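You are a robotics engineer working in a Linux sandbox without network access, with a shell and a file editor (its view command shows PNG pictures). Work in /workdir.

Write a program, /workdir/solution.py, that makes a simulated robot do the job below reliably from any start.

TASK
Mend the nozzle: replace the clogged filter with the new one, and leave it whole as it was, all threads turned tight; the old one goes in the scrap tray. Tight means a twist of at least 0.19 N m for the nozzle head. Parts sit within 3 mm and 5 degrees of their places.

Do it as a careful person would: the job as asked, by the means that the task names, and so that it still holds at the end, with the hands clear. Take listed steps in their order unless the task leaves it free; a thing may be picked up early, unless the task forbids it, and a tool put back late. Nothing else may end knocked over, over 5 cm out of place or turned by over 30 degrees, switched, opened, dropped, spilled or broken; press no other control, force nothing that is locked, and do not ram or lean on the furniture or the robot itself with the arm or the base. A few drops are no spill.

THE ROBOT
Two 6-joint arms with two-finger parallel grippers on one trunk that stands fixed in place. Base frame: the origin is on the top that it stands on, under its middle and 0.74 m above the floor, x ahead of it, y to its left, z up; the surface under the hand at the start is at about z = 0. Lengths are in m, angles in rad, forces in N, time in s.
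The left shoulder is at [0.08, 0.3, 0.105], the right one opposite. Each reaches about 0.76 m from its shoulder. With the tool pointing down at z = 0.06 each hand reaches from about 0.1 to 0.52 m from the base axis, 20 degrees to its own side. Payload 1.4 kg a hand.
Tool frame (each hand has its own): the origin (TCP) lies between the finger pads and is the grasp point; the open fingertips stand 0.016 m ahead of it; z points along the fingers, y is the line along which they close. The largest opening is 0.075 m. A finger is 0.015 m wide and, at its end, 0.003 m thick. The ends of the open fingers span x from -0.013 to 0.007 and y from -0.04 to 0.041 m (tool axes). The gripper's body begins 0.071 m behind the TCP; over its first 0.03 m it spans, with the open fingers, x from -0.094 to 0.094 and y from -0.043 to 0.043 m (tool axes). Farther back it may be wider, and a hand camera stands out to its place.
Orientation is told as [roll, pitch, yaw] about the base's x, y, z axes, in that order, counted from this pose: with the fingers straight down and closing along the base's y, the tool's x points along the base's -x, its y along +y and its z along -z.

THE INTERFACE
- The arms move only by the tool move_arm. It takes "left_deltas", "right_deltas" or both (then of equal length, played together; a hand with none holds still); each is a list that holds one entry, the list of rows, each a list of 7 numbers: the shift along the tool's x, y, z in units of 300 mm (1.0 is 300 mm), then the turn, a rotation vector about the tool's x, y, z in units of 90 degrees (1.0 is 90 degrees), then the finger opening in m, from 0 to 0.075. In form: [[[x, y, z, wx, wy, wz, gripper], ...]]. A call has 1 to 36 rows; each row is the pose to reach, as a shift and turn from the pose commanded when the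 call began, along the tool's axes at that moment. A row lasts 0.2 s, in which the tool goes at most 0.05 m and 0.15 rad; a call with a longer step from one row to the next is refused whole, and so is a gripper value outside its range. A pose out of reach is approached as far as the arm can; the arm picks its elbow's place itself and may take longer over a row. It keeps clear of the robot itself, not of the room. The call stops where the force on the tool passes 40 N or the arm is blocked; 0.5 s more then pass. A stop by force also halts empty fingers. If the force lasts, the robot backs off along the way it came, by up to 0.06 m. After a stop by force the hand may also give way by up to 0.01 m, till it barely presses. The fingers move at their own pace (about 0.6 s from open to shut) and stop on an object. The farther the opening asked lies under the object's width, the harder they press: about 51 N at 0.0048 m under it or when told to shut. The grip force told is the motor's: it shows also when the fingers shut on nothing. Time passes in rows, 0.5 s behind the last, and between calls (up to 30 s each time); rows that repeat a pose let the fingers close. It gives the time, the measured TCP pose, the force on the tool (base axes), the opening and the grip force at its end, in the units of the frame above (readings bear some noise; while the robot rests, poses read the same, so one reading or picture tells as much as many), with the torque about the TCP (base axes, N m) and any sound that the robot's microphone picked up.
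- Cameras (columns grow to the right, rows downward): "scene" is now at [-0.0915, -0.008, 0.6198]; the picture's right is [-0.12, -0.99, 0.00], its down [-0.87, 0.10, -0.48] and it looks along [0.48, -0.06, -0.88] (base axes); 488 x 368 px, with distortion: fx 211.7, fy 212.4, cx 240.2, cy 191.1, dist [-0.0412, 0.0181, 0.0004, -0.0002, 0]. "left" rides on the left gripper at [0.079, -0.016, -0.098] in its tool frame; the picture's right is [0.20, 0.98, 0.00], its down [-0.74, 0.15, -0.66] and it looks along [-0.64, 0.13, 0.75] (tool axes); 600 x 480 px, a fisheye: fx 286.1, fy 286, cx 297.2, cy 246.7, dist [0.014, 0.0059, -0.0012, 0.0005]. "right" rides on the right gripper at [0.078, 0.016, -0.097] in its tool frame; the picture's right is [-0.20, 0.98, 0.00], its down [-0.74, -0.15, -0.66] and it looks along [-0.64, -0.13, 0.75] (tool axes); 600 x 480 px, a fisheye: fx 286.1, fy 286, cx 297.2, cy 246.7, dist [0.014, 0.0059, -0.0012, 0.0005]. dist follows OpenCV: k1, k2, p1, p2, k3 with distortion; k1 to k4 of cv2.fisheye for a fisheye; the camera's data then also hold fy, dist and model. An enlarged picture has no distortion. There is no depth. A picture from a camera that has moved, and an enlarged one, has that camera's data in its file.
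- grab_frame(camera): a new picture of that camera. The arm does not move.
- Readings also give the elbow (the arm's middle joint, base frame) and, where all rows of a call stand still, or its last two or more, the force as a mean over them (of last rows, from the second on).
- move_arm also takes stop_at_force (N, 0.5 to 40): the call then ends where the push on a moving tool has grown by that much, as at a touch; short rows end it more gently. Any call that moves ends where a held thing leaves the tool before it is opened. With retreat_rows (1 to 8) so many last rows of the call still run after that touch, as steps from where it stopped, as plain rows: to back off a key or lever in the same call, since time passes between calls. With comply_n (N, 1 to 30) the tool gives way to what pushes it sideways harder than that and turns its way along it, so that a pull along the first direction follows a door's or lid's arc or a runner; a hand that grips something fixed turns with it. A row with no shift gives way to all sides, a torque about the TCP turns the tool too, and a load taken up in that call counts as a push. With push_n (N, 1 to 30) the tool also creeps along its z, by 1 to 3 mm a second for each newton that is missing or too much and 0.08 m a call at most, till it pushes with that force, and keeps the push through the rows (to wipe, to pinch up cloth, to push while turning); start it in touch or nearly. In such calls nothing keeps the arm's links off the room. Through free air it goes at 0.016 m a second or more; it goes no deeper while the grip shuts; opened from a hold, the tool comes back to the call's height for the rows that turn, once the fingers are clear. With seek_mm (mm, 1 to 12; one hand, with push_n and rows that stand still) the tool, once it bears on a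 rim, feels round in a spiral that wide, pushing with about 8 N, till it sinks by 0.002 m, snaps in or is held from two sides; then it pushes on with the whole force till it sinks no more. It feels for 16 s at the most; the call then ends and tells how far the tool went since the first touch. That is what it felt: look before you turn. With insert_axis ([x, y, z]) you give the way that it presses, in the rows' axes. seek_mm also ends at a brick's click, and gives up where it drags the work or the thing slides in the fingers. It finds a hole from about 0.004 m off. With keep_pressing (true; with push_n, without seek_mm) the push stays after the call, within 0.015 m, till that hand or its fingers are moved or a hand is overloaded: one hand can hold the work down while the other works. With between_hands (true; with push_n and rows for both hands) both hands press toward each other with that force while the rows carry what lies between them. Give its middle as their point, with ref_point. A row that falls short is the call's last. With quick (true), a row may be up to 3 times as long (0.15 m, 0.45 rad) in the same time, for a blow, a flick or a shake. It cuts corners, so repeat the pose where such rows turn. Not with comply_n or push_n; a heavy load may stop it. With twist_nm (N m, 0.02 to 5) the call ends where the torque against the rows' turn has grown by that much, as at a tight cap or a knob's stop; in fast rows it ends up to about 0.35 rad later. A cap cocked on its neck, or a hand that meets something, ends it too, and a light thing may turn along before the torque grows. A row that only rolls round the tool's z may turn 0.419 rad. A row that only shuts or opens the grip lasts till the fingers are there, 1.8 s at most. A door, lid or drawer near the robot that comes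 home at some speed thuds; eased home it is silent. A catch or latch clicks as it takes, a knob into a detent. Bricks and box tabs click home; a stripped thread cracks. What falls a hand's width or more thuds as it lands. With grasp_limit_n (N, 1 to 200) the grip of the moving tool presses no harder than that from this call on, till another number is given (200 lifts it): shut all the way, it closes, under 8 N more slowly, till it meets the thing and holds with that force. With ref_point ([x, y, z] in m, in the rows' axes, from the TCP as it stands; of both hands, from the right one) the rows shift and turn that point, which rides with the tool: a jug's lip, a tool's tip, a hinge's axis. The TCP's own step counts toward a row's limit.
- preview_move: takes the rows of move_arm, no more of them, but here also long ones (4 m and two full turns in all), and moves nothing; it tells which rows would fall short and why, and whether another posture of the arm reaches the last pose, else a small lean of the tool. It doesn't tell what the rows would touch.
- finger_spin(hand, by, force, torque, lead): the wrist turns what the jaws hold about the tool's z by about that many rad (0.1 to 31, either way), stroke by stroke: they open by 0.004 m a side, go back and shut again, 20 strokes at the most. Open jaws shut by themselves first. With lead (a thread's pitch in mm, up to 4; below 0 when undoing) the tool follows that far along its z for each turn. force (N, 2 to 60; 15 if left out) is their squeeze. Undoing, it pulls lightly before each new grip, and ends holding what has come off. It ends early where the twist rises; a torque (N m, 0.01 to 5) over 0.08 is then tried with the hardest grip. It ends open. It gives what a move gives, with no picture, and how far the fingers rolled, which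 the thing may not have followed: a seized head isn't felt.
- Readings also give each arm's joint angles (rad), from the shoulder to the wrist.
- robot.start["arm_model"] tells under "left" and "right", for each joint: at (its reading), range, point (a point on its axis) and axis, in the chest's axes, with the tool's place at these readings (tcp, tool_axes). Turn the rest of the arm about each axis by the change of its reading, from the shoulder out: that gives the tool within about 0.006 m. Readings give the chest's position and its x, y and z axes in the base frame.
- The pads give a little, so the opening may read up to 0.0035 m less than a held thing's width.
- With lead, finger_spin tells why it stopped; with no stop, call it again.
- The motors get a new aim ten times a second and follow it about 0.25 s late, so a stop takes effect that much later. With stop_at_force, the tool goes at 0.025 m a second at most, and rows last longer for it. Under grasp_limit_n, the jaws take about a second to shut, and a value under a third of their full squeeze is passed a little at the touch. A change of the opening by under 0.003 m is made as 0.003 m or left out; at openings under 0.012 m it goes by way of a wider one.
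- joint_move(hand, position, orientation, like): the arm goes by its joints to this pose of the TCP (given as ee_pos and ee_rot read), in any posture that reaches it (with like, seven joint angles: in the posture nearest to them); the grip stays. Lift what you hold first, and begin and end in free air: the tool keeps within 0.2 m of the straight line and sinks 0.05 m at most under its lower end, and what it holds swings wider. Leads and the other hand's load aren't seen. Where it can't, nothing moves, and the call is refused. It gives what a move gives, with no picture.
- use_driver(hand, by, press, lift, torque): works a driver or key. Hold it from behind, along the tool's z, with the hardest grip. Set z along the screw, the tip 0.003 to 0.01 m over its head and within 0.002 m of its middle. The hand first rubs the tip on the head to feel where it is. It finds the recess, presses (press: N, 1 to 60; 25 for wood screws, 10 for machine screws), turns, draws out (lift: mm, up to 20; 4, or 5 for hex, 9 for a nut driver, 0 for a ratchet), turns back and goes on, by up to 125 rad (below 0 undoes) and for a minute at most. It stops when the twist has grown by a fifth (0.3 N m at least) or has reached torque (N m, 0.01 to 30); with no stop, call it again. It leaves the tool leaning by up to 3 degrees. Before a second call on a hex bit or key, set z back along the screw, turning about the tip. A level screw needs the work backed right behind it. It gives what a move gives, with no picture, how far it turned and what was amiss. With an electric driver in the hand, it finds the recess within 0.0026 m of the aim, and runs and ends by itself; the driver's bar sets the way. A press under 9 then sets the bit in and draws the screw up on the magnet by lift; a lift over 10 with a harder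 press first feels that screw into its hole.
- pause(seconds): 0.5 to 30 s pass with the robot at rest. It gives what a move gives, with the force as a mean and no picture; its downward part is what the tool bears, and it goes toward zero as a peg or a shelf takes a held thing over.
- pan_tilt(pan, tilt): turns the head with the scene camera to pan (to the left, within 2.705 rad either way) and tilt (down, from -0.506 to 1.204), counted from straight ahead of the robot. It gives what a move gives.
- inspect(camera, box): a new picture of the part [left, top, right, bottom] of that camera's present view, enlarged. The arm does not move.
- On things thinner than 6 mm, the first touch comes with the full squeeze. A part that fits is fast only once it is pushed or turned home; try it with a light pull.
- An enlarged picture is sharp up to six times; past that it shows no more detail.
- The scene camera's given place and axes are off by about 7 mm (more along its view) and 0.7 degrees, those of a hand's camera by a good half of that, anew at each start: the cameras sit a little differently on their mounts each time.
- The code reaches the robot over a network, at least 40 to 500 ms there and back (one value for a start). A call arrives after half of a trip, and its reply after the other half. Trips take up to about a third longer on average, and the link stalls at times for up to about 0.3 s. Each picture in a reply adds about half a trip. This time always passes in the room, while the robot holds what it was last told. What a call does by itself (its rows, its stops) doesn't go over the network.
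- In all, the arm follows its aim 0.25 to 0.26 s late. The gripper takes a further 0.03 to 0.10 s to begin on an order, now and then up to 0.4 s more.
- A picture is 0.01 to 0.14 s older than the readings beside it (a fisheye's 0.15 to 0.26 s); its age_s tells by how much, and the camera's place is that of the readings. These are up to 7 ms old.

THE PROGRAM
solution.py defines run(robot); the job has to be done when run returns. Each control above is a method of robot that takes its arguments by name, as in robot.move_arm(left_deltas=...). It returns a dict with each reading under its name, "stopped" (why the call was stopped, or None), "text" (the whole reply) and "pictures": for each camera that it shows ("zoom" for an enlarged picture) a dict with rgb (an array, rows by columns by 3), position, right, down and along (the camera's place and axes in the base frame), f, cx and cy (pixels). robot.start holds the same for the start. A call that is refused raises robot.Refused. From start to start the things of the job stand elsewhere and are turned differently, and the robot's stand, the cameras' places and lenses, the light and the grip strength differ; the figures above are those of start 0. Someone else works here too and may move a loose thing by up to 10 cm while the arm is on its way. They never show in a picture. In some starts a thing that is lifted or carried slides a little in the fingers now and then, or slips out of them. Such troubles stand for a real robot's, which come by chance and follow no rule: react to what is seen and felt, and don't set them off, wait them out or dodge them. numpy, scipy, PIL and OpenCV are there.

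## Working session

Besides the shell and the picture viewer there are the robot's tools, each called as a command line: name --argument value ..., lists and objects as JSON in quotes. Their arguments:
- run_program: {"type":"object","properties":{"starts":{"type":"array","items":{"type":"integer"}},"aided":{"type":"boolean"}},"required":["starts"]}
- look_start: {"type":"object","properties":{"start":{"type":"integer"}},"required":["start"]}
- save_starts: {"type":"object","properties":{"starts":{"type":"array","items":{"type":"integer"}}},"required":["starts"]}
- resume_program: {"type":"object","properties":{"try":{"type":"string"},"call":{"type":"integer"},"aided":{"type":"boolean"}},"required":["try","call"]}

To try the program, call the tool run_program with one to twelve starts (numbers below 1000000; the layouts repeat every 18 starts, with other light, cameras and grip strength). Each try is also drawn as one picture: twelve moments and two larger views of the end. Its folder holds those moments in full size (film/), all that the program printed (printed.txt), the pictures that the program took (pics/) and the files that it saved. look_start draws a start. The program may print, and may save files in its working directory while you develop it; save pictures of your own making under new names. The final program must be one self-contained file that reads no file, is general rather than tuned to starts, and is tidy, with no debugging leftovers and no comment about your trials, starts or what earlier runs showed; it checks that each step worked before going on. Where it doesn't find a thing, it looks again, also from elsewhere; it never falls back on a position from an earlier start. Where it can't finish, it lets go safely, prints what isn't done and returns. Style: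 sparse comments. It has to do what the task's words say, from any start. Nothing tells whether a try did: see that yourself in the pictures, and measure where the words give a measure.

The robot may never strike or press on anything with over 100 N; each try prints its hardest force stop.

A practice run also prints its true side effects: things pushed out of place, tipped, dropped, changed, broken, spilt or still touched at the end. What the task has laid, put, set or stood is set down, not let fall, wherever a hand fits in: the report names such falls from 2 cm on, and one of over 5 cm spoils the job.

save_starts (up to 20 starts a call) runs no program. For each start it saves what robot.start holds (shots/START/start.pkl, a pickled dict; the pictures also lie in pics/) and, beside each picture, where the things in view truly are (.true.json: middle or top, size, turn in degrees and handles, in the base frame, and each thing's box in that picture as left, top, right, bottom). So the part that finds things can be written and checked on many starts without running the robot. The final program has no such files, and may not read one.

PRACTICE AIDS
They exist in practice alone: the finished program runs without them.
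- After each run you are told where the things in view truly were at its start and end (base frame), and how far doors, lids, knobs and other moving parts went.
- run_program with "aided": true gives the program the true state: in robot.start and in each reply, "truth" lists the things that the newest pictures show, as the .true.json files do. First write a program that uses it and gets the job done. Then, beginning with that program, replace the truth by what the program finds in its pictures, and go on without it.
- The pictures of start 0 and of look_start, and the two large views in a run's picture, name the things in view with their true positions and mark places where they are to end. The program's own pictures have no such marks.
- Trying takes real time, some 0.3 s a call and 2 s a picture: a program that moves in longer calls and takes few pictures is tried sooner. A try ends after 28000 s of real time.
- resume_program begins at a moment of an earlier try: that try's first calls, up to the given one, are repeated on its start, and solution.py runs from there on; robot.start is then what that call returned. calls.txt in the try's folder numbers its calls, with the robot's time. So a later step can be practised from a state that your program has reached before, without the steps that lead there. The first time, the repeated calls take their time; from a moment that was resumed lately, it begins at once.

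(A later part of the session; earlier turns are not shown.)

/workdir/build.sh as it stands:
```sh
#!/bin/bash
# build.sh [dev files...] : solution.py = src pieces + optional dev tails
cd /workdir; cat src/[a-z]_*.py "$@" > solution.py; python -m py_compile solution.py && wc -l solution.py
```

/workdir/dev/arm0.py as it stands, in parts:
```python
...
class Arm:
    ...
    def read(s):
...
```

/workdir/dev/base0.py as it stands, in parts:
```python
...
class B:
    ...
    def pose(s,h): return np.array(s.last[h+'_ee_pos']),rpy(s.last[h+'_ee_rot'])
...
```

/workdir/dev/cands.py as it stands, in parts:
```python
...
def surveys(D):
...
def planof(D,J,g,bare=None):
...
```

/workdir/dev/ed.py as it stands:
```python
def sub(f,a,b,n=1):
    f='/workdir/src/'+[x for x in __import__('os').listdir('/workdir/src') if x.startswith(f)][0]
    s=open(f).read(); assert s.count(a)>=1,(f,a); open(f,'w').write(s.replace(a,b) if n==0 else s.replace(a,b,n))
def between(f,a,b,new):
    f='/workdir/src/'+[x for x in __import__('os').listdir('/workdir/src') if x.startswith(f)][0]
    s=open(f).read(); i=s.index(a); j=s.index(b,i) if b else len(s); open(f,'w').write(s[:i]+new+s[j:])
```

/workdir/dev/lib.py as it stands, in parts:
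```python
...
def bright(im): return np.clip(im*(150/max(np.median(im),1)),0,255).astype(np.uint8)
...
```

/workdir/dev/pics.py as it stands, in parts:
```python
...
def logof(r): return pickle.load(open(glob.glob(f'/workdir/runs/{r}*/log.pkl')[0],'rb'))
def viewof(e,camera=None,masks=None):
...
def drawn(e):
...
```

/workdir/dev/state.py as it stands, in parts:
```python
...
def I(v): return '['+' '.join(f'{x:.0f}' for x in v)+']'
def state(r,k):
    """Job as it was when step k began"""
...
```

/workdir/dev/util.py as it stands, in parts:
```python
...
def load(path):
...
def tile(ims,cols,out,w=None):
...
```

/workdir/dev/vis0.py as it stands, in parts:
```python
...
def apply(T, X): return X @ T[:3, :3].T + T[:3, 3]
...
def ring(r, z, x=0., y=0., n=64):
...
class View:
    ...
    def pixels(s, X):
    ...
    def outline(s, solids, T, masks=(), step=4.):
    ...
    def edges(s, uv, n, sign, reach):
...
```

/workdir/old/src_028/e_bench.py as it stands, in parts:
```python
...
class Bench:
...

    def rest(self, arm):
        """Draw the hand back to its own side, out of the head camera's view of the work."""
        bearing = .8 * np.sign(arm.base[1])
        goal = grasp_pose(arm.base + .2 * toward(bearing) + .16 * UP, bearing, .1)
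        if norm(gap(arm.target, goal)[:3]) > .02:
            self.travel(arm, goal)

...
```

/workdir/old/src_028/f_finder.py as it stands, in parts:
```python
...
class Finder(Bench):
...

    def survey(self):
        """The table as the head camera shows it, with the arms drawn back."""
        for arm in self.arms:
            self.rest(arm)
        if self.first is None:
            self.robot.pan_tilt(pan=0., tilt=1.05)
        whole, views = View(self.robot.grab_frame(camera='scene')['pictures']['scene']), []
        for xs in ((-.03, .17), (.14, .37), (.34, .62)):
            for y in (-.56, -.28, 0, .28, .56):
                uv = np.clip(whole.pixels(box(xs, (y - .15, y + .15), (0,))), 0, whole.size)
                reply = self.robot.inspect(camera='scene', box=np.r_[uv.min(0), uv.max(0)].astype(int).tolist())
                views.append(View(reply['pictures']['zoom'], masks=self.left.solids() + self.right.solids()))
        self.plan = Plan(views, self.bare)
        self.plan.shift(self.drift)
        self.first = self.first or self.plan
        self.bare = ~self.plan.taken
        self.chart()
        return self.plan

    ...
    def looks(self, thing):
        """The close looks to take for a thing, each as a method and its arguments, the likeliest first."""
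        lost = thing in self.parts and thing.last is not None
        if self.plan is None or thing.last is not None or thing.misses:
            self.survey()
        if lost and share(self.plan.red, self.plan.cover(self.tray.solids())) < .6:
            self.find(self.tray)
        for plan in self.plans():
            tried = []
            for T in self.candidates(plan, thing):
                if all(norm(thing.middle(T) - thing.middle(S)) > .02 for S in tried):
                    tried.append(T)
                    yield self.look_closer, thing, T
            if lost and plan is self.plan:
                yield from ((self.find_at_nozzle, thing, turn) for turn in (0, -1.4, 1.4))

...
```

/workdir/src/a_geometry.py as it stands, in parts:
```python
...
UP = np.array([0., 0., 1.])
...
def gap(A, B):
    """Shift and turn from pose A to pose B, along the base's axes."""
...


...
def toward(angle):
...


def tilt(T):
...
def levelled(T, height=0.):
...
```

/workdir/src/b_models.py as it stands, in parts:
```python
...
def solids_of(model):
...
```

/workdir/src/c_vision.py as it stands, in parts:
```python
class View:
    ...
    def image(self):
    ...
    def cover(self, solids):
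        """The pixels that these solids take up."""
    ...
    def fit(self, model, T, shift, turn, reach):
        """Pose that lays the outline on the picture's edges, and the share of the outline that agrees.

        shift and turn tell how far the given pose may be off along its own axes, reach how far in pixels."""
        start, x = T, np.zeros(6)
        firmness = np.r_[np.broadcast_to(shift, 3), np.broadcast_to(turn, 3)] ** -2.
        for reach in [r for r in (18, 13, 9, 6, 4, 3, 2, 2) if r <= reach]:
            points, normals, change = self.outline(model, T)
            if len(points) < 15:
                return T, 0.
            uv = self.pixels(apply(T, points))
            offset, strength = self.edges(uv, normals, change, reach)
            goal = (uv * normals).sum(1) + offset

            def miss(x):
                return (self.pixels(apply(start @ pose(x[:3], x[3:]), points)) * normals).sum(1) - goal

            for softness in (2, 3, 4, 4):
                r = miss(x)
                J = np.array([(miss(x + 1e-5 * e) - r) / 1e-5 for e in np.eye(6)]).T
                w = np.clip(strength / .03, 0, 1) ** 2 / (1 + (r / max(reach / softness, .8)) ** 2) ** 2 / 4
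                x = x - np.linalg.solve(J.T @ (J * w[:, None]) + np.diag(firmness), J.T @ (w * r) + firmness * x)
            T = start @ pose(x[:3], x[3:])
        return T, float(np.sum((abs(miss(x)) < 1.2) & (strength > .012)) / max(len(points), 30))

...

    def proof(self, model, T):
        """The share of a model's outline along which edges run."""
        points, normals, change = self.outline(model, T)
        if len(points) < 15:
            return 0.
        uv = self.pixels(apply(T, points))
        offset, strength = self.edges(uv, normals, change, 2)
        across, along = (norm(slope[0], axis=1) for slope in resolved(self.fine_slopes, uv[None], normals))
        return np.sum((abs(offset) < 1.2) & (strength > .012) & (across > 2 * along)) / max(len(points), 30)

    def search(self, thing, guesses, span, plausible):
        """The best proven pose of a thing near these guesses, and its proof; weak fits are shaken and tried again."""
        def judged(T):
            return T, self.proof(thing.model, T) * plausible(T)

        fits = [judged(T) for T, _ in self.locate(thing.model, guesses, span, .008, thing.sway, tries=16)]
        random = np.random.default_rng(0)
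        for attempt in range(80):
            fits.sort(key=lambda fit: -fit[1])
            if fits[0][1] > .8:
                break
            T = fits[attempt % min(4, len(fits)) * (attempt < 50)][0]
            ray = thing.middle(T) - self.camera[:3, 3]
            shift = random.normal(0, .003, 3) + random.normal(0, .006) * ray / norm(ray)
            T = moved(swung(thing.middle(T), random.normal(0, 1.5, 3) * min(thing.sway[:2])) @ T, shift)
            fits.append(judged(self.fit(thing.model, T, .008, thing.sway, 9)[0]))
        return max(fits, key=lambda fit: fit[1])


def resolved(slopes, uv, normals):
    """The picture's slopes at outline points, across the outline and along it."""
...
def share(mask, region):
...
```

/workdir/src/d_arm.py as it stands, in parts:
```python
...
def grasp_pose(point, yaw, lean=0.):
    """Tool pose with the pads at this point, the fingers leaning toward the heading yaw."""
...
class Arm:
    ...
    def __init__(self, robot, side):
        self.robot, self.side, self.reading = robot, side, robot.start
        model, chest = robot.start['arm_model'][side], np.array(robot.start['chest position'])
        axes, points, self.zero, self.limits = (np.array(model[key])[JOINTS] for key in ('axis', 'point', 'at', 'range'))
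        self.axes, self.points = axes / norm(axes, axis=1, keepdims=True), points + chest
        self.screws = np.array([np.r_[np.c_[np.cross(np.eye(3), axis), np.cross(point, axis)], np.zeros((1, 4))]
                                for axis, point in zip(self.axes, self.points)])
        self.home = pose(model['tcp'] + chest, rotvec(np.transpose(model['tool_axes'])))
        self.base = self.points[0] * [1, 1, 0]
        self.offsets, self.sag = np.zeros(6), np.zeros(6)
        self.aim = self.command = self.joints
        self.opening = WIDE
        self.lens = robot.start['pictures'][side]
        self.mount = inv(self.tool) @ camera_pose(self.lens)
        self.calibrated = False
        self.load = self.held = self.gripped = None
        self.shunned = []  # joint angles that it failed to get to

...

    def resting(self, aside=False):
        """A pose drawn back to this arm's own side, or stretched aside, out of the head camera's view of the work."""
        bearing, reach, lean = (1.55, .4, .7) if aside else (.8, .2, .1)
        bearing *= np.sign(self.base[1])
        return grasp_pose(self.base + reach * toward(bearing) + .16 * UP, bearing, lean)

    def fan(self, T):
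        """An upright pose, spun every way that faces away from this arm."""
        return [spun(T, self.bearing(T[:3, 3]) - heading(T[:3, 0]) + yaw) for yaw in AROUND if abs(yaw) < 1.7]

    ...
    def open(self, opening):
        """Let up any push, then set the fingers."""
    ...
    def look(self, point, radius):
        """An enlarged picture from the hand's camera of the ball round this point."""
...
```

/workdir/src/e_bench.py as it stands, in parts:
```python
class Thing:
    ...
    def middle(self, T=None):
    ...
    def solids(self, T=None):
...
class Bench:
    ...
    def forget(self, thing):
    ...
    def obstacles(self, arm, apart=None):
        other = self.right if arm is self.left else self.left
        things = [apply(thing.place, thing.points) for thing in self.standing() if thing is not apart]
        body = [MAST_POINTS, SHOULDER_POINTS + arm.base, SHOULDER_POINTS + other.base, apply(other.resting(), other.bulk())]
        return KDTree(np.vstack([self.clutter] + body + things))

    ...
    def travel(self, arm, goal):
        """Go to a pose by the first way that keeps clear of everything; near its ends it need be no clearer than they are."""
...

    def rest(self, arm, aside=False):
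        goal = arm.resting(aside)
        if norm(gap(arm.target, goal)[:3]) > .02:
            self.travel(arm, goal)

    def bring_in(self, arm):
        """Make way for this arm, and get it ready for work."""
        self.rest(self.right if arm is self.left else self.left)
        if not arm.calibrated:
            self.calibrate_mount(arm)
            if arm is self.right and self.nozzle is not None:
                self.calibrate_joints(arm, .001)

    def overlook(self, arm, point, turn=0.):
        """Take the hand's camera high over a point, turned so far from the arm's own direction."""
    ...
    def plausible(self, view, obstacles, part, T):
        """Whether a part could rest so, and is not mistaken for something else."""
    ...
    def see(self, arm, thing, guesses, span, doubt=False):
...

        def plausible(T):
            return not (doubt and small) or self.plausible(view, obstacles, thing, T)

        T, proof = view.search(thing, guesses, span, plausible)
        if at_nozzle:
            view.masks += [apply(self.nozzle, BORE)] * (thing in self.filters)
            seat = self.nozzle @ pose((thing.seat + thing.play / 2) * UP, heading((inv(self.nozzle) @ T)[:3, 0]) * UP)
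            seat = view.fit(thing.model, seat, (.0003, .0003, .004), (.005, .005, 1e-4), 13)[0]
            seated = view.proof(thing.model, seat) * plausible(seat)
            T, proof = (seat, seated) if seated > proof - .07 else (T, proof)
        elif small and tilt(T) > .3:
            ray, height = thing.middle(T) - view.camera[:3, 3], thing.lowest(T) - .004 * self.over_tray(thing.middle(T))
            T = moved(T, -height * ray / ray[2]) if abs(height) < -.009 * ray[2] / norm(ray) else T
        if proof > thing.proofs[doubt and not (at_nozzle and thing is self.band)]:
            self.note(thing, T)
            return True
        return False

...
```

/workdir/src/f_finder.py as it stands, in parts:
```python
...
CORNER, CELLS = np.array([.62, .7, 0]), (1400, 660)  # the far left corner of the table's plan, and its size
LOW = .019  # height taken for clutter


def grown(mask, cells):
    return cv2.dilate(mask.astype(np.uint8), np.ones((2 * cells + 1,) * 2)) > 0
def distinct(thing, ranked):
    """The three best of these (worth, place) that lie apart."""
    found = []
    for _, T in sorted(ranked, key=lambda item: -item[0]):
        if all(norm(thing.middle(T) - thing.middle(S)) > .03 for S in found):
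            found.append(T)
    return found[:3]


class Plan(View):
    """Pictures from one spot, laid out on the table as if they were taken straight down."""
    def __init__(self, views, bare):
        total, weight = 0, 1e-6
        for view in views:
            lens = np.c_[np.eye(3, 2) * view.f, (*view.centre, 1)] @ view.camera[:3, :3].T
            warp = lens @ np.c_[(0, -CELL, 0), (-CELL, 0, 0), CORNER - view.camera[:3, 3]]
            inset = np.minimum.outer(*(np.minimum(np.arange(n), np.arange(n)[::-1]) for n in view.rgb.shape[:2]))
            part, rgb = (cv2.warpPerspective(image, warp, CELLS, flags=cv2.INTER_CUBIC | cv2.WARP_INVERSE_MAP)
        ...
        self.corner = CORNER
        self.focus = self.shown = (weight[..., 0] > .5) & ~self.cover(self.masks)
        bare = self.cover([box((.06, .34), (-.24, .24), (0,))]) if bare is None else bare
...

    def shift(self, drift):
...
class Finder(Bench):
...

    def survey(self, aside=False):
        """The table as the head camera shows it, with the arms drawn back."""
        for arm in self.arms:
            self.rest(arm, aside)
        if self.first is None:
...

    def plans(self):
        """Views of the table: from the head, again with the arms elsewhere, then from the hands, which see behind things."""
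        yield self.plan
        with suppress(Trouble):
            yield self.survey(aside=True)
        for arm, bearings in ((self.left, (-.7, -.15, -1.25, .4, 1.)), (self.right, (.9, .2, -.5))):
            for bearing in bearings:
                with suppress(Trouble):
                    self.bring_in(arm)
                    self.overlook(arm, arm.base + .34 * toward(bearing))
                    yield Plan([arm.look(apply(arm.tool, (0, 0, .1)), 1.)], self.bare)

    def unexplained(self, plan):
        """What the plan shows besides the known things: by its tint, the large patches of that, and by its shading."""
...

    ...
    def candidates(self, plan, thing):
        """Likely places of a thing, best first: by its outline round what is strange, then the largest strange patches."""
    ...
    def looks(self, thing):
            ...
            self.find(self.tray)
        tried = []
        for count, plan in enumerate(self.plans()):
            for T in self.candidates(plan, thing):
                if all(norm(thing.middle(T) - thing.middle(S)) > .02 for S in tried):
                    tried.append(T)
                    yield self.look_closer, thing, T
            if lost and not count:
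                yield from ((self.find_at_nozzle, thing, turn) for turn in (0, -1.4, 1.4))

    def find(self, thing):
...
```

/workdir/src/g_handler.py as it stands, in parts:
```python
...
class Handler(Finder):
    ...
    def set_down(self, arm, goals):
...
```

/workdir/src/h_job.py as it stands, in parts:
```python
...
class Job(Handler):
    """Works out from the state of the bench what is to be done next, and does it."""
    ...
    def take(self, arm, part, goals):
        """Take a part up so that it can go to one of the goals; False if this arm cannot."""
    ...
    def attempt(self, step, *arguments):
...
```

View /workdir/runs/030_start60/plans.png

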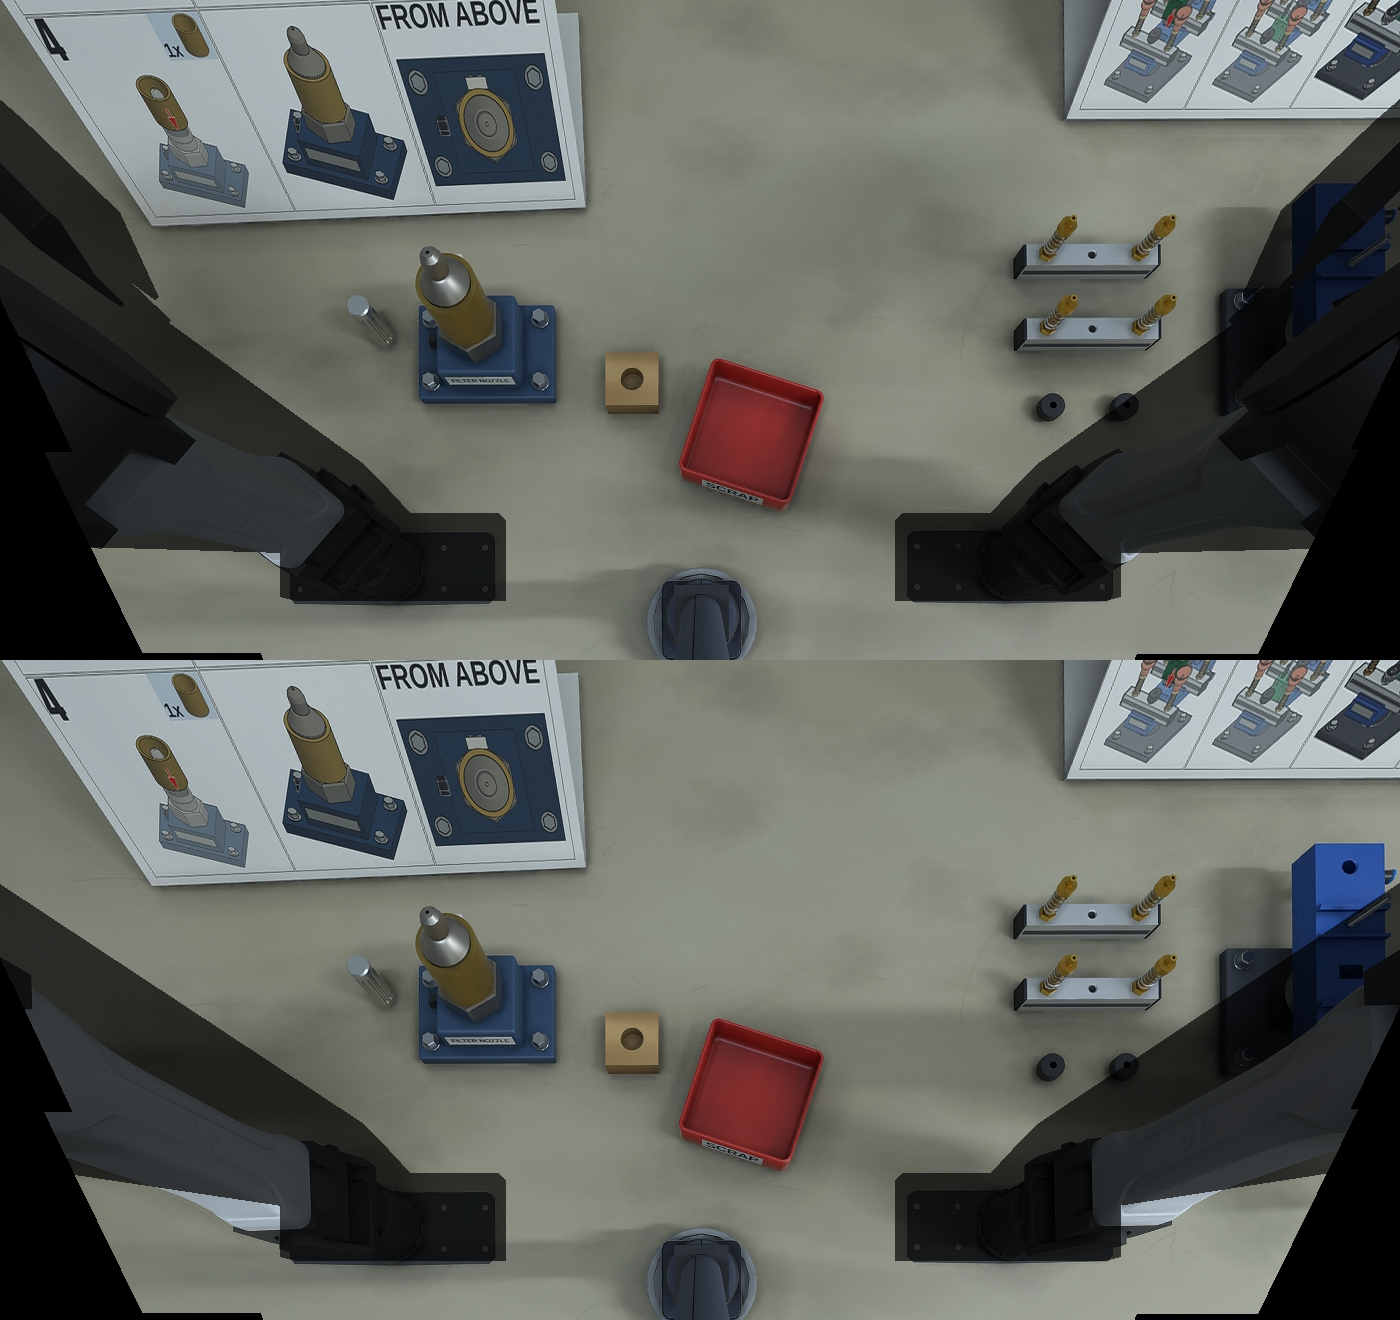

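```bash
cd /workdir; export OMP_NUM_THREADS=1; cat > /tmp/e.py <<'E'
exec(open('/workdir/dev/ed.py').read())
between('e',"    def rest(self, arm, aside=False):","    def bring_in",'''    def rest(self, arm):
        if norm(gap(arm.target, arm.resting)[:3]) > .02:
            self.travel(arm, arm.resting)

''')
sub('e',"other.resting()","other.resting")
between('d',"    def resting(self, aside=False):","    def fan(self, T):","")
sub('d',"        self.offsets, self.sag = np.zeros(6), np.zeros(6)\n","""        outward = .8 * np.sign(self.base[1])
        self.resting = grasp_pose(self.base + .2 * toward(outward) + .16 * UP, outward, .1)  # out of the head camera's way
        self.offsets, self.sag = np.zeros(6), np.zeros(6)
""")
sub('f',"    def survey(self, aside=False):","    def survey(self):")
sub('f',"self.rest(arm, aside)","self.rest(arm)")
between('f',"    def plans(self):","    def unexplained",'''    def plans(self):
        """Views of the table: from the head, then from the hands, which see behind things."""
        yield self.plan
        for arm in self.arms:
            for bearing, reach in LOOKOUTS[arm.side]:
                with suppress(Trouble):
                    self.bring_in(arm)
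                    self.overlook(arm, arm.base + reach * toward(bearing))
                    yield Plan([arm.look(apply(arm.tool, (0, 0, .1)), 1.)], self.bare)

''')
sub('f',"LOW = .019  # height taken for clutter\n","""LOW = .019  # height taken for clutter
LOOKOUTS = {'left': [(-.7, .34), (-.15, .34), (.8, .19), (.4, .34), (-1.25, .34), (1., .34)],  # bearing and reach
            'right': [(.9, .34), (.2, .34), (-.8, .19)]}
""")
between('f',"        tried = []\n        for count","                if all(norm(thing","""        tried = []
        for plan in self.plans():
            for T in self.candidates(plan, thing):
""")
sub('f',"if lost and not count:","if lost and plan is self.plan:")
E
python /tmp/e.py; cat > /tmp/a.py <<'E'
exec(open('/workdir/dev/state.py').read())
D=logof('028_start60')
for e in D['log'][:1450]:
    for c in e.get('cands',[]):
        d=[int(1000*norm(apply(T,(0,0,.022))[:2]-(.165,.397))) for T in c[1]]
        if c[0]=='heater band' and d and min(d)<60: print(e['n'],I(c[2]*1000),d)
print([(s['name'],s['n0']) for s in D['steps'] if 'band' in s['name']])
E
python /tmp/a.py
```

```text
1441 [196 -100 258] [4, 453, 162, 454]
[('park heater band', 36), ('mount heater band', 942), ('find heater band', 961), ('mount heater band', 1027), ('find heater band', 1049), ('mount heater band', 1106), ('find heater band', 1128), ('mount heater band', 1185), ('find heater band', 1205), ('mount heater band', 1268), ('mount heater band', 1310), ('mount heater band', 1340), ('find heater band', 1352)]
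```

```bash
cd /workdir; cat > dev/probe_hide.py <<'E'


def _run(robot):
    J = Job(robot)
    for thing in (J.fixture, J.tray, J.new):
        J.find(thing)
    for part, spot in ((J.new, (.17, .44, 0)), (J.band, (.15, .52, 0))):
        goals = [J.left.fan(pose(spot))]
        was = part.place
        if not J.take(J.left, part, goals):
            print('cannot', part.name); continue
        J.set_down(J.left, goals)
        J.forget(part); part.last = was
        n = robot.n
        J.attempt(J.find, part)
        print(part.name, 'found', None if part.place is None else part.middle().round(3), 'in', robot.n - n)
E
./build.sh dev/tail.py dev/probe_hide.py
```

```text
1683 solution.py
```

run_program --starts '[61]' --aided true

```text
start 61: the program ran to its end; ended at 584 s after 171 calls; force stops 0; side effects: none; picture: runs/031_start61/film.png
truly, at the start (base frame, m): filter middle [0.291, -0.094, 0.025], turned -38.0 degrees; heater band middle [0.219, 0.005, 0.084], turned -90.0 degrees; nozzle head middle [0.215, 0.005, 0.107], turned -90.0 degrees; scrap tray top [0.313, -0.271, 0.004], turned -95.0 degrees; scrap tray middle [0.313, -0.271, 0.015], turned -95.0 degrees; nozzle leaflet middle [0.522, -0.089, 0.133], turned -97.0 degrees; filter block middle [0.185, -0.135, 0.009], turned -90.0 degrees; cup rail middle [0.3, -0.57, 0.032], turned -90.0 degrees; cup rail middle [0.23, -0.57, 0.032], turned -90.0 degrees; thumb nut middle [0.16, -0.535, 0.008], turned -90.0 degrees; thumb nut middle [0.16, -0.605, 0.008], turned -90.0 degrees
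truly, at the end (base frame, m): filter middle [0.167, 0.439, 0.025], turned 74.0 degrees; heater band middle [0.146, 0.525, 0.022], turned 11.0 degrees; nozzle head middle [0.215, 0.005, 0.107], turned -90.0 degrees; scrap tray top [0.313, -0.271, 0.004], turned -95.0 degrees; thumb nut middle [0.16, -0.535, 0.008], turned -90.0 degrees; cup rail middle [0.23, -0.57, 0.032], turned -90.0 degrees; cup rail middle [0.3, -0.57, 0.032], turned -90.0 degrees; thumb nut middle [0.16, -0.605, 0.008], turned -90.0 degrees; scrap tray middle [0.313, -0.271, 0.015], turned -95.0 degrees; filter block middle [0.185, -0.135, 0.009], turned -90.0 degrees
new filter found [ 0.297 -0.537  0.03 ] in 25
heater band found [0.149 0.519 0.023] in 48
calls 171 cpu 367 MB 312
```

```bash
cd /workdir; export OMP_NUM_THREADS=1; cat > /tmp/a.py <<'E'
exec(open('/workdir/dev/state.py').read())
D=logof('031_start61')
for e in D['log'][33:]:
    for c in e.get('cands',[]): print(e['n'],'cands',c[0],[I(apply(T,(0,0,.022))*1000)+f'{tilt(T):.1f}' for T in c[1]],I(c[2]*1000))
    if 'see' in e and e['see']['doubt']:
        s=e['see']; print(e['n'],'see',s['thing'],I(apply(s['guesses'][0],(0,0,.022))*1000),np.round(s['proof'],2).max() if s['proof'] else None,s['ok'])
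E
python /tmp/a.py
```

```text
40 cands new filter ['[293 -92 21]0.0', '[300 -503 22]0.0', '[581 -100 22]0.0'] [-83 8 621]
40 see scrap tray [313 -269 22] 0.83 True
43 see new filter [293 -92 23] 0.88 True
88 cands new filter [] [-83 8 621]
91 cands new filter ['[290 -526 10]1.6', '[348 -337 10]1.6', '[306 -194 10]1.6'] [237 130 259]
94 see new filter [293 -526 23] 0.59 False
96 see new filter [293 -526 23] 0.68 True
140 cands heater band [] [-83 8 621]
143 see heater band [218 7 84] 0.36 False
146 see heater band [217 7 84] 0.25 False
149 see heater band [218 7 85] 0.22 False
151 cands heater band ['[341 -308 24]1.6', '[291 -436 24]1.6', '[306 -174 24]1.6'] [240 129 261]
154 see heater band [341 -308 23] 0.0 False
156 see heater band [341 -308 23] 0.0 False
158 see heater band [291 -436 23] 0.0 False
160 see heater band [291 -436 23] 0.0 False
163 see heater band [306 -174 23] 0.0 False
165 see heater band [306 -174 23] 0.0 False
167 cands heater band [] [303 250 262]
169 cands heater band ['[149 520 21]0.0', '[150 522 24]1.6', '[215 623 24]1.6', '[78 384 24]1.6'] [137 358 262]
171 see heater band [149 520 23] 0.99 True
```

```bash
cd /workdir; export OMP_NUM_THREADS=1; cat > /tmp/a.py <<'E'
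exec(open('/workdir/dev/state.py').read())
D=logof('031_start61')
ims=[drawn(D['log'][n-1]) for n in (94,96)]+[bright(viewof(D['log'][n-1]).rgb) for n in (91,169)]
tile(ims,4,'/workdir/m1.png',450)
E
python /tmp/a.py
```

```text
(no output)
```

View /workdir/m1.png

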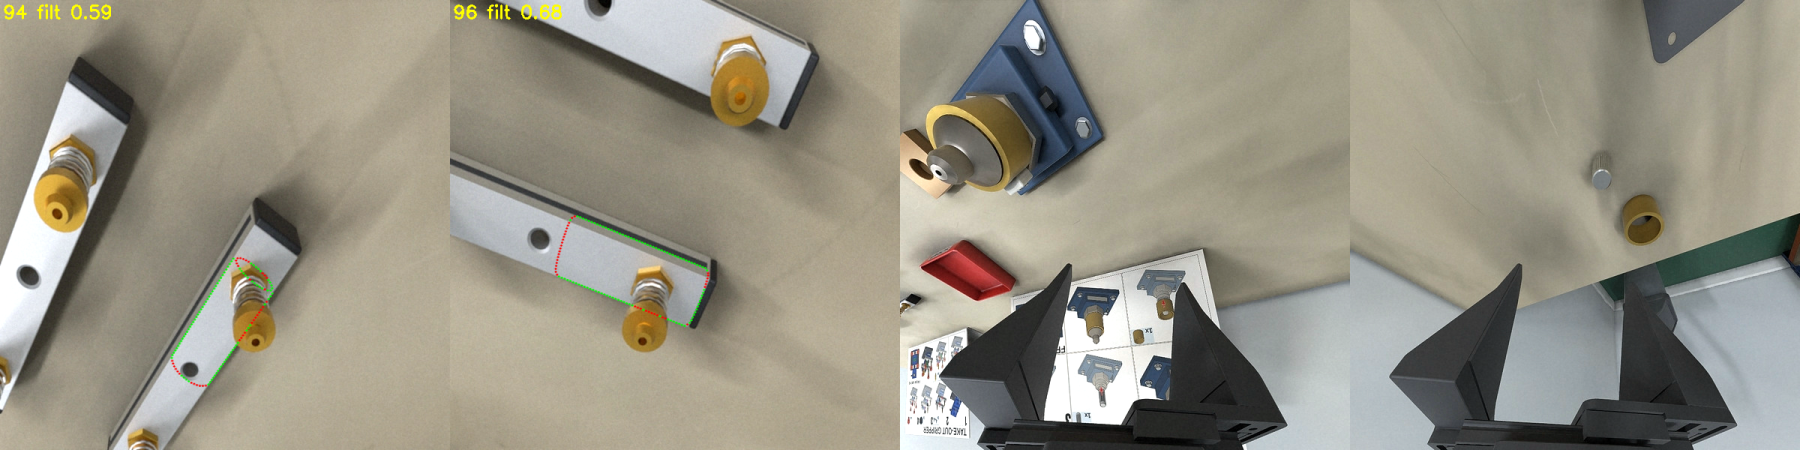

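```bash
cd /workdir; export OMP_NUM_THREADS=1; cat > /tmp/a.py <<'E'
exec(open('/workdir/dev/state.py').read())
import collections
out=[]
for p in sorted(glob.glob('/workdir/runs/02[1-9]*/log.pkl')+glob.glob('/workdir/runs/031*/log.pkl')):
    r=p.split('/')[-2]; D=logof(r)
    for e in D['log']:
        if 'see' in e and 'filter' in e['see']['thing'] and e['fits'] and e['see']['proof'] and max(e['see']['proof'])>.5:
            f=e['fits'][0]; v=viewof(e); T=f['T']
            body=v.cover([apply(T,c) for c in solids_of(filter_model)])[::3,::3]; im=v.image[::3,::3]+1
            s=im.mean(2); sh=s[body]/np.median(s)
            out.append(dict(r=r,n=e['n'],name=e['see']['thing'],ok=bool(e['see']['ok']),doubt=bool(e['see']['doubt']),q=max(e['see']['proof']),sh=np.quantile(sh,[.25,.5,.75]),mid=apply(T,(0,0,.025)),tilt=tilt(T),first='look_closer' in e['stack']))
pickle.dump(out,open('/tmp/filt.pkl','wb'))
for name in ('new filter','clogged filter'):
  for lying in (0,1):
    v=[o for o in out if o['name']==name and o['ok'] and o['doubt'] and (o['tilt']>.5)==lying]
    print(name,lying,len(v),'q',np.quantile([o['q'] for o in v],[0,.05,.15,.5]).round(2),'sh50',np.quantile([o['sh'][1] for o in v],[0,.5,.95,.99,1]).round(2),'sh25',np.quantile([o['sh'][0] for o in v],[0,.5,.95,.99,1]).round(2))
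    for o in sorted(v,key=lambda o:-o['sh'][0])[:3]: print('    ',o['r'],o['n'],o['sh'].round(2),round(o['q'],2),I(o['mid']*1000))
print('far')
for o in out:
    if o['mid'][1]<-.33: print(o['r'],o['n'],o['name'],o['ok'],o['sh'].round(2),round(o['q'],2),I(o['mid']*1000),round(o['tilt'],1))
E
python /tmp/a.py | cut -c1-150 | head -50
```

```text
new filter 0 38 q [0.76 0.79 0.8  0.86] sh50 [0.77 0.88 0.96 1.01 1.03] sh25 [0.62 0.81 0.88 0.9  0.91]
     028_start64 32 [0.91 0.97 1.18] 0.8 [314 104 26]
     027_start48 43 [0.9  0.96 1.24] 0.81 [395 -36 23]
     028_start69 47 [0.88 0.94 1.25] 0.91 [290 106 25]
new filter 1 76 q [0.63 0.68 0.74 0.83] sh50 [0.8  1.04 1.31 1.4  1.54] sh25 [0.53 0.9  1.1  1.16 1.16]
     028_start70 256 [1.16 1.35 1.64] 0.85 [359 146 10]
     023_start20 301 [1.16 1.54 1.77] 0.84 [382 202 10]
     026_start18 53 [1.15 1.31 1.98] 0.66 [359 201 10]
clogged filter 0 2 q [0.81 0.81 0.82 0.86] sh50 [0.39 0.4  0.41 0.42 0.42] sh25 [0.31 0.31 0.32 0.32 0.32]
     029_start62 206 [0.32 0.42 0.56] 0.81 [330 204 79]
     025_start32 133 [0.31 0.39 0.69] 0.92 [413 -48 31]
clogged filter 1 21 q [0.69 0.71 0.79 0.93] sh50 [0.29 0.36 0.52 1.29 1.48] sh25 [0.22 0.3  0.41 0.42 0.43]
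     027_start51 258 [0.43 0.52 0.64] 0.94 [407 46 14]
     028_start61 250 [0.41 1.48 1.51] 0.69 [577 -235 11]
     023_start20 195 [0.4  0.44 0.57] 0.99 [287 -100 10]
far
028_start65 570 new filter False [0.71 0.72 0.73] 0.6 [437 -630 13] 1.5
029_start62 307 new filter True [0.84 0.98 1.01] 0.63 [391 -608 23] 1.4
031_start61 94 new filter False [0.8  1.3  1.36] 0.59 [305 -552 8] 1.6
031_start61 96 new filter True [0.91 1.17 1.23] 0.68 [297 -537 30] 1.6
```

```bash
cd /workdir; export OMP_NUM_THREADS=1; cat > dev/sect.py <<'E'
exec(open('/workdir/dev/state.py').read())
def sect(v,model,T):
    points,normals,change=v.outline(model,T)
    if len(points)<15: return 0,0
    uv=v.pixels(apply(T,points)); offset,strength=v.edges(uv,normals,change,2)
    across,along=(norm(s[0],axis=1) for s in resolved(v.fine_slopes,uv[None],normals))
    ok=(abs(offset)<1.2)&(strength>.012)&(across>2*along)
    W=normals@ring(1,0,n=16)[:,:2].T>.7
    return ok.mean(), ((ok@W.astype(float)+1)/(W.sum(0)+2)).min()
E
cat > /tmp/a.py <<'E'
exec(open('/workdir/dev/sect.py').read())
out=[]; false=[]
M={'new filter':filter_model,'clogged filter':filter_model,'nozzle head':head_model,'heater band':band_model}
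for p in sorted(glob.glob('/workdir/runs/02[1-9]*/log.pkl')+glob.glob('/workdir/runs/031*/log.pkl')):
    r=p.split('/')[-2]; D=logof(r)
    for e in D['log']:
        if 'see' in e and e['see']['thing'] in M and e['fits'] and e['see']['proof'] and e['see']['doubt']:
            s=e['see']; T=e['fits'][0]['T']
            if s['ok']:
                v=viewof(e); m=M[s['thing']]; T=v.fit(m,T,.008,(.06,.06,1e-4),9)[0] if sect(v,m,T)[0]<max(s['proof'])-.1 else T
                out.append((s['thing'],tilt(T)>.5,max(s['proof']),*sect(v,m,T),r,e['n'],I(apply(T,(0,0,.025))*1000),'look_closer' in e['stack']))
            elif 'look_closer' in e['stack'] and (T[1,3]<-.33 or T[0,3]>.5): false.append((r,e['n'],s['guesses'][0][:3,3],e))
pickle.dump((out,false),open('/tmp/sect.pkl','wb'))
for name in M:
  for ly in (0,1):
    v=sorted([o for o in out if o[0]==name and o[1]==ly],key=lambda o:o[4])
    if v: print(name,ly,len(v),np.quantile([o[4] for o in v],[0,.05,.15,.5]).round(2))
    for o in v[:5*ly+1]: print('    ',np.round(o[2:5],2),*o[5:])
print(len(false))
E
python /tmp/a.py
```

```text
new filter 0 38 [0.5  0.61 0.63 0.71]
     [0.77 0.79 0.5 ] 029_start62 334 [330 204 78] False
new filter 1 76 [0.02 0.15 0.33 0.63]
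     [0.68 0.67 0.02] 023_start26 229 [284 61 10] True
     [0.68 0.68 0.05] 031_start61 96 [297 -537 30] True
     [0.66 0.61 0.09] 026_start18 53 [359 201 10] False
     [0.68 0.63 0.11] 026_start18 24 [369 163 12] True
     [0.63 0.61 0.16] 029_start62 307 [391 -608 23] True
     [0.88 0.77 0.17] 028_start64 329 [302 484 13] False
clogged filter 0 2 [0.5  0.51 0.54 0.62]
     [0.81 0.84 0.5 ] 029_start62 206 [330 204 79] False
clogged filter 1 21 [0.08 0.2  0.42 0.62]
     [0.69 0.58 0.08] 028_start61 250 [573 -234 16] True
     [0.81 0.77 0.2 ] 023_start20 211 [280 -99 10] False
     [0.71 0.56 0.23] 027_start48 195 [306 -10 10] False
     [0.99 0.9  0.42] 023_start20 195 [287 -100 10] True
     [0.73 0.73 0.44] 027_start48 192 [309 -10 10] False
     [0.96 0.91 0.47] 027_start53 230 [369 -91 14] True
nozzle head 0 12 [0.38 0.41 0.5  0.66]
     [0.78 0.76 0.38] 028_start71 247 [433 297 24] True
nozzle head 1 39 [0.18 0.39 0.44 0.55]
     [0.69 0.63 0.18] 028_start66 416 [321 -17 22] True
     [0.83 0.8  0.25] 027_start58 294 [112 163 20] True
     [0.79 0.78 0.4 ] 027_start58 361 [141 56 21] False
     [0.7  0.71 0.41] 023_start33 250 [506 224 21] True
     [0.69 0.6  0.43] 023_start33 253 [507 224 20] False
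     [0.78 0.76 0.43] 027_start58 329 [151 64 22] False
heater band 0 24 [0.27 0.4  0.9  0.94]
     [0.67 0.64 0.27] 028_start70 76 [249 45 88] False
heater band 1 13 [0.25 0.32 0.44 0.56]
     [0.83 0.78 0.25] 028_start66 1099 [222 -37 31] True
     [0.84 0.77 0.38] 028_start66 917 [223 -39 30] True
     [0.84 0.79 0.46] 028_start66 1784 [222 -35 30] True
     [0.86 0.85 0.47] 028_start60 1106 [276 58 27] True
     [0.84 0.81 0.48] 028_start66 1486 [222 -38 31] True
     [0.86 0.87 0.5 ] 028_start60 1027 [277 63 27] True
217
```

```bash
cd /workdir; export OMP_NUM_THREADS=1; python dev/pics.py 4 400 023_start26:229 026_start18:24,53 029_start62:307 028_start61:250 028_start66:416 027_start48:195 027_start58:294
```

```text
8
```

View /workdir/m1.png

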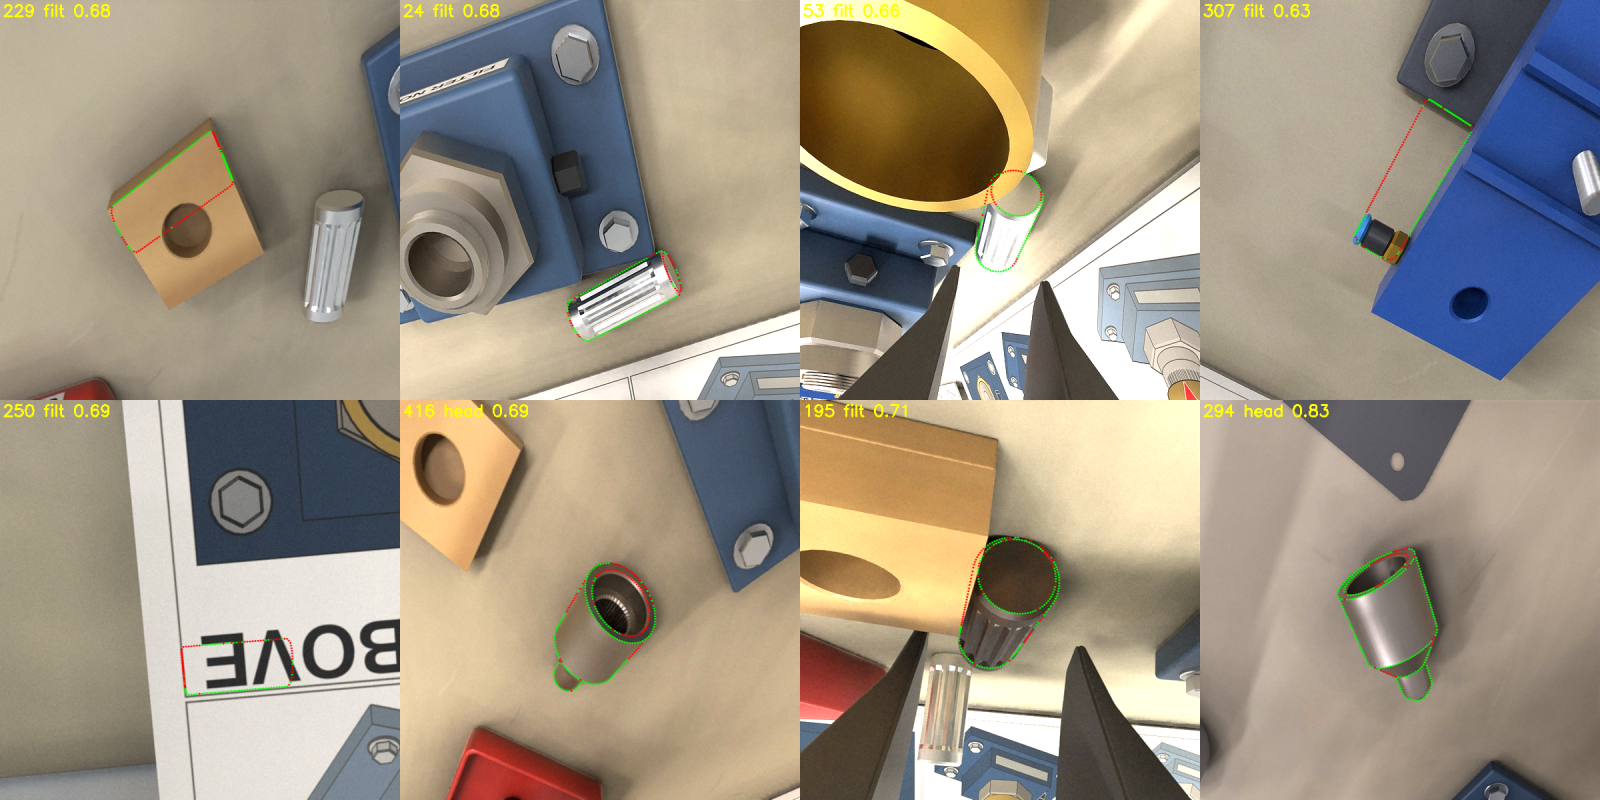

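```bash
cd /workdir; export OMP_NUM_THREADS=1; cat > /tmp/e.py <<'E'
exec(open('/workdir/dev/ed.py').read())
between('c',"    def proof(self, model, T):","        points, normals, change = self.outline(model, T)\n        if len(points) < 15:\n            return 0.",'''    def proof(self, model, T, all_round=False):
        """The share of a model's outline along which edges run; all round, it counts for little if one side is missing."""
''')
sub('c',"        return np.sum((abs(offset) < 1.2) & (strength > .012) & (across > 2 * along)) / max(len(points), 30)\n",
"""        edged = 1. * ((abs(offset) < 1.2) & (strength > .012) & (across > 2 * along))
        sides = normals @ ring(1, 0, n=16)[:, :2].T > .7
        weakest = ((edged @ sides + 1) / (sides.sum(0) + 2)).min() if all_round else 1
        return min(edged.sum() / max(len(points), 30), weakest + .38)
""")
sub('c',"    def search(self, thing, guesses, span, plausible):","    def search(self, thing, guesses, span, judge):")
sub('c',"""        def judged(T):
            return T, self.proof(thing.model, T) * plausible(T)

        fits = [judged(T) for T, _ in""","""        fits = [(T, judge(T)) for T, _ in""")
sub('c',"            fits.append(judged(self.fit(thing.model, T, .008, thing.sway, 9)[0]))\n","""            T = self.fit(thing.model, T, .008, thing.sway, 9)[0]
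            fits.append((T, judge(T)))
""")
sub('e',"""        def plausible(T):
            return not (doubt and small) or self.plausible(view, obstacles, thing, T)

        T, proof = view.search(thing, guesses, span, plausible)
""","""        def judge(T):
            if doubt and small:
                return view.proof(thing.model, T, not at_nozzle) * self.plausible(view, obstacles, thing, T)
            return view.proof(thing.model, T)

        T, proof = view.search(thing, guesses, span, judge)
""")
sub('e',"            seated = view.proof(thing.model, seat) * plausible(seat)\n","            seated = judge(seat)\n")
sub('f',"(weight[..., 0] > .5) & ~self.cover(self.masks)","(weight[..., 0] > .5) & ~self.cover(self.masks) & self.cover([ring(1.5 * eye[2], 0, *eye[:2])])")
E
python /tmp/e.py; cat > /tmp/a.py <<'E'
exec(open('/workdir/dev/sect.py').read())
out,false=pickle.load(open('/tmp/sect.pkl','rb'))
D,J=state('029_start63',7)
P={p.name:p for p in J.parts}
def rerun(e,part,guesses):
    v=viewof(e); J.fixture.place=e['see']['nozzle']; J.old.place=J.new.place=None
    class ob:
        def query(p,**k): return np.zeros(1),0
    return v.search(part,guesses,e['see']['span'],lambda T:v.proof(part.model,T,True)*J.plausible(v,ob,part,T))
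Ds={}
for o in sorted([o for o in out if o[8] and (o[4]<.5 or o[2]<.75)],key=lambda o:o[5]):
    if o[0]=='heater band' and o[5].startswith('028_start6'): continue
    if o[5] not in Ds: Ds={o[5]:logof(o[5])}
    e=Ds[o[5]]['log'][o[6]-1]
    T,q=rerun(e,P[o[0]],list(e['see']['guesses'].astype(float)))
    print(o[0][:6],o[5],o[6],'%.2f -> %.2f'%(o[2],q),o[7],I(P[o[0]].middle(T)*1000),flush=True)
E
time python /tmp/a.py
```

```text
clogge 023_start20 195 0.99 -> 0.99 [287 -100 10] [286 -99 13]
new fi 023_start21 232 0.78 -> 0.69 [340 -135 5] [338 -135 6]
nozzle 023_start23 158 0.69 -> 0.69 [265 269 21] [271 263 20]
nozzle 023_start23 264 0.74 -> 0.70 [264 266 20] [269 261 21]
new fi 023_start26 229 0.68 -> 0.00 [284 61 10] [297 75 9]
nozzle 023_start33 250 0.70 -> 0.70 [506 224 21] [513 227 20]
nozzle 024_start23 20 0.70 -> 0.68 [264 267 20] [269 261 21]
nozzle 025_start32 20 0.80 -> 0.79 [407 -27 22] [413 -28 23]
new fi 026_start18 24 0.68 -> 0.69 [369 163 12] [372 162 6]
new fi 027_start51 295 0.79 -> 0.81 [254 117 12] [255 117 9]
nozzle 027_start52 352 0.84 -> 0.82 [255 286 24] [255 286 31]
clogge 027_start53 230 0.96 -> 0.96 [369 -91 14] [369 -90 16]
new fi 027_start56 203 0.73 -> 0.74 [355 -28 4] [354 -27 5]
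nozzle 027_start58 294 0.83 -> 0.76 [112 163 20] [118 159 21]
clogge 028_start61 250 0.69 -> 0.68 [573 -234 16] [573 -235 16]
nozzle 028_start66 416 0.69 -> 0.69 [321 -17 22] [323 -23 21]
new fi 028_start70 253 0.84 -> 0.83 [363 147 10] [363 148 10]
nozzle 028_start71 247 0.78 -> 0.77 [433 297 24] [433 297 31]
new fi 029_start62 307 0.63 -> 0.56 [391 -608 23] [393 -608 24]
new fi 029_start65 310 0.81 -> 0.81 [291 384 13] [291 382 14]
new fi 031_start61 96 0.68 -> 0.66 [297 -537 30] [289 -538 49]
real	3m27.986s
user	3m30.855s
sys	0m6.002s
```

```bash
cd /workdir; export OMP_NUM_THREADS=1; cat > /tmp/a.py <<'E'
exec(open('/workdir/dev/sect.py').read())
out,false=pickle.load(open('/tmp/sect.pkl','rb'))
res=[]
for r in sorted({o[5] for o in out if o[8]}):
    D=logof(r); G=surveys(D)
    if len(G)<2 or 'truth' not in D['start'] or r[:3] in('024','025','026'): continue
    class R: start=D['start']
    J=Job(R); first=planof(D,J,G[0]); P={p.name:p for p in J.parts}
    for o in [o for o in out if o[5]==r and o[8]][:6]:
        e=D['log'][o[6]-1]; g=[g for g in G if g[-1]['n']<o[6]][-1]
        if g is G[0]: continue
        plan=planof(D,J,g,~first.taken); part=P[o[0]]; s=e['see']
        tn=[t for t in D['start']['truth'] if t['name']=='nozzle head'][0]['centre']
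        J.fixture.place=s['nozzle']; J.tray.place=s['tray']
        cs=[c for x in D['log'][:30] for c in x.get('cands',[]) if c[0]=='nozzle'][0][1][0]
        plan.shift(s['nozzle'][:3,3]-levelled(cs)[:3,3])
        taken,large,marked=J.unexplained(plan); same=norm(plan.colour-first.colour,axis=2)<.2
        body=plan.cover(part.solids(s['T']))
        res.append((share(grown(same&(taken|marked),3),body),share(grown(same&taken,3),body),share(same,body),o[0],r,o[6],o[7]))
res.sort(reverse=True); print(len(res))
for x in res[:22]: print(np.round(x[:3],2),*x[3:])
E
time python /tmp/a.py
```

```text
71
[1.   1.   0.83] clogged filter 028_start61 250 [573 -234 16]
[1.   1.   0.65] new filter 023_start26 229 [284 61 10]
[0.98 0.98 0.3 ] new filter 027_start52 252 [101 17 10]
[0.97 0.97 0.25] new filter 027_start52 215 [132 39 10]
[0.96 0.96 0.35] new filter 028_start70 253 [363 147 10]
[0.93 0.92 0.23] new filter 023_start20 269 [343 -12 12]
[0.87 0.87 0.5 ] new filter 027_start51 320 [185 111 10]
[0.85 0.83 0.5 ] new filter 028_start66 248 [391 4 10]
[0.83 0.83 0.44] new filter 029_start65 245 [261 -103 15]
[0.82 0.82 0.24] new filter 028_start64 326 [305 487 1]
[0.78 0.78 0.5 ] new filter 023_start21 232 [340 -135 5]
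[0.76 0.76 0.26] new filter 027_start56 203 [355 -28 4]
[0.76 0.76 0.38] new filter 027_start51 295 [254 117 12]
[0.6  0.6  0.48] new filter 029_start66 212 [373 9 12]
[0.58 0.45 1.  ] new filter 028_start66 201 [390 -35 26]
[0.53 0.49 0.25] new filter 028_start64 218 [264 80 12]
[0.52 0.52 0.37] new filter 023_start24 198 [353 279 10]
[0.46 0.46 0.1 ] nozzle head 023_start23 158 [265 269 21]
[0.45 0.45 0.09] nozzle head 027_start58 294 [112 163 20]
[0.42 0.42 0.1 ] nozzle head 023_start23 264 [264 266 20]
[0.41 0.41 0.21] new filter 029_start65 310 [291 384 13]
[0.39 0.39 0.16] heater band 028_start60 1185 [272 59 27]
real	1m21.657s
user	1m35.636s
sys	0m8.559s
```

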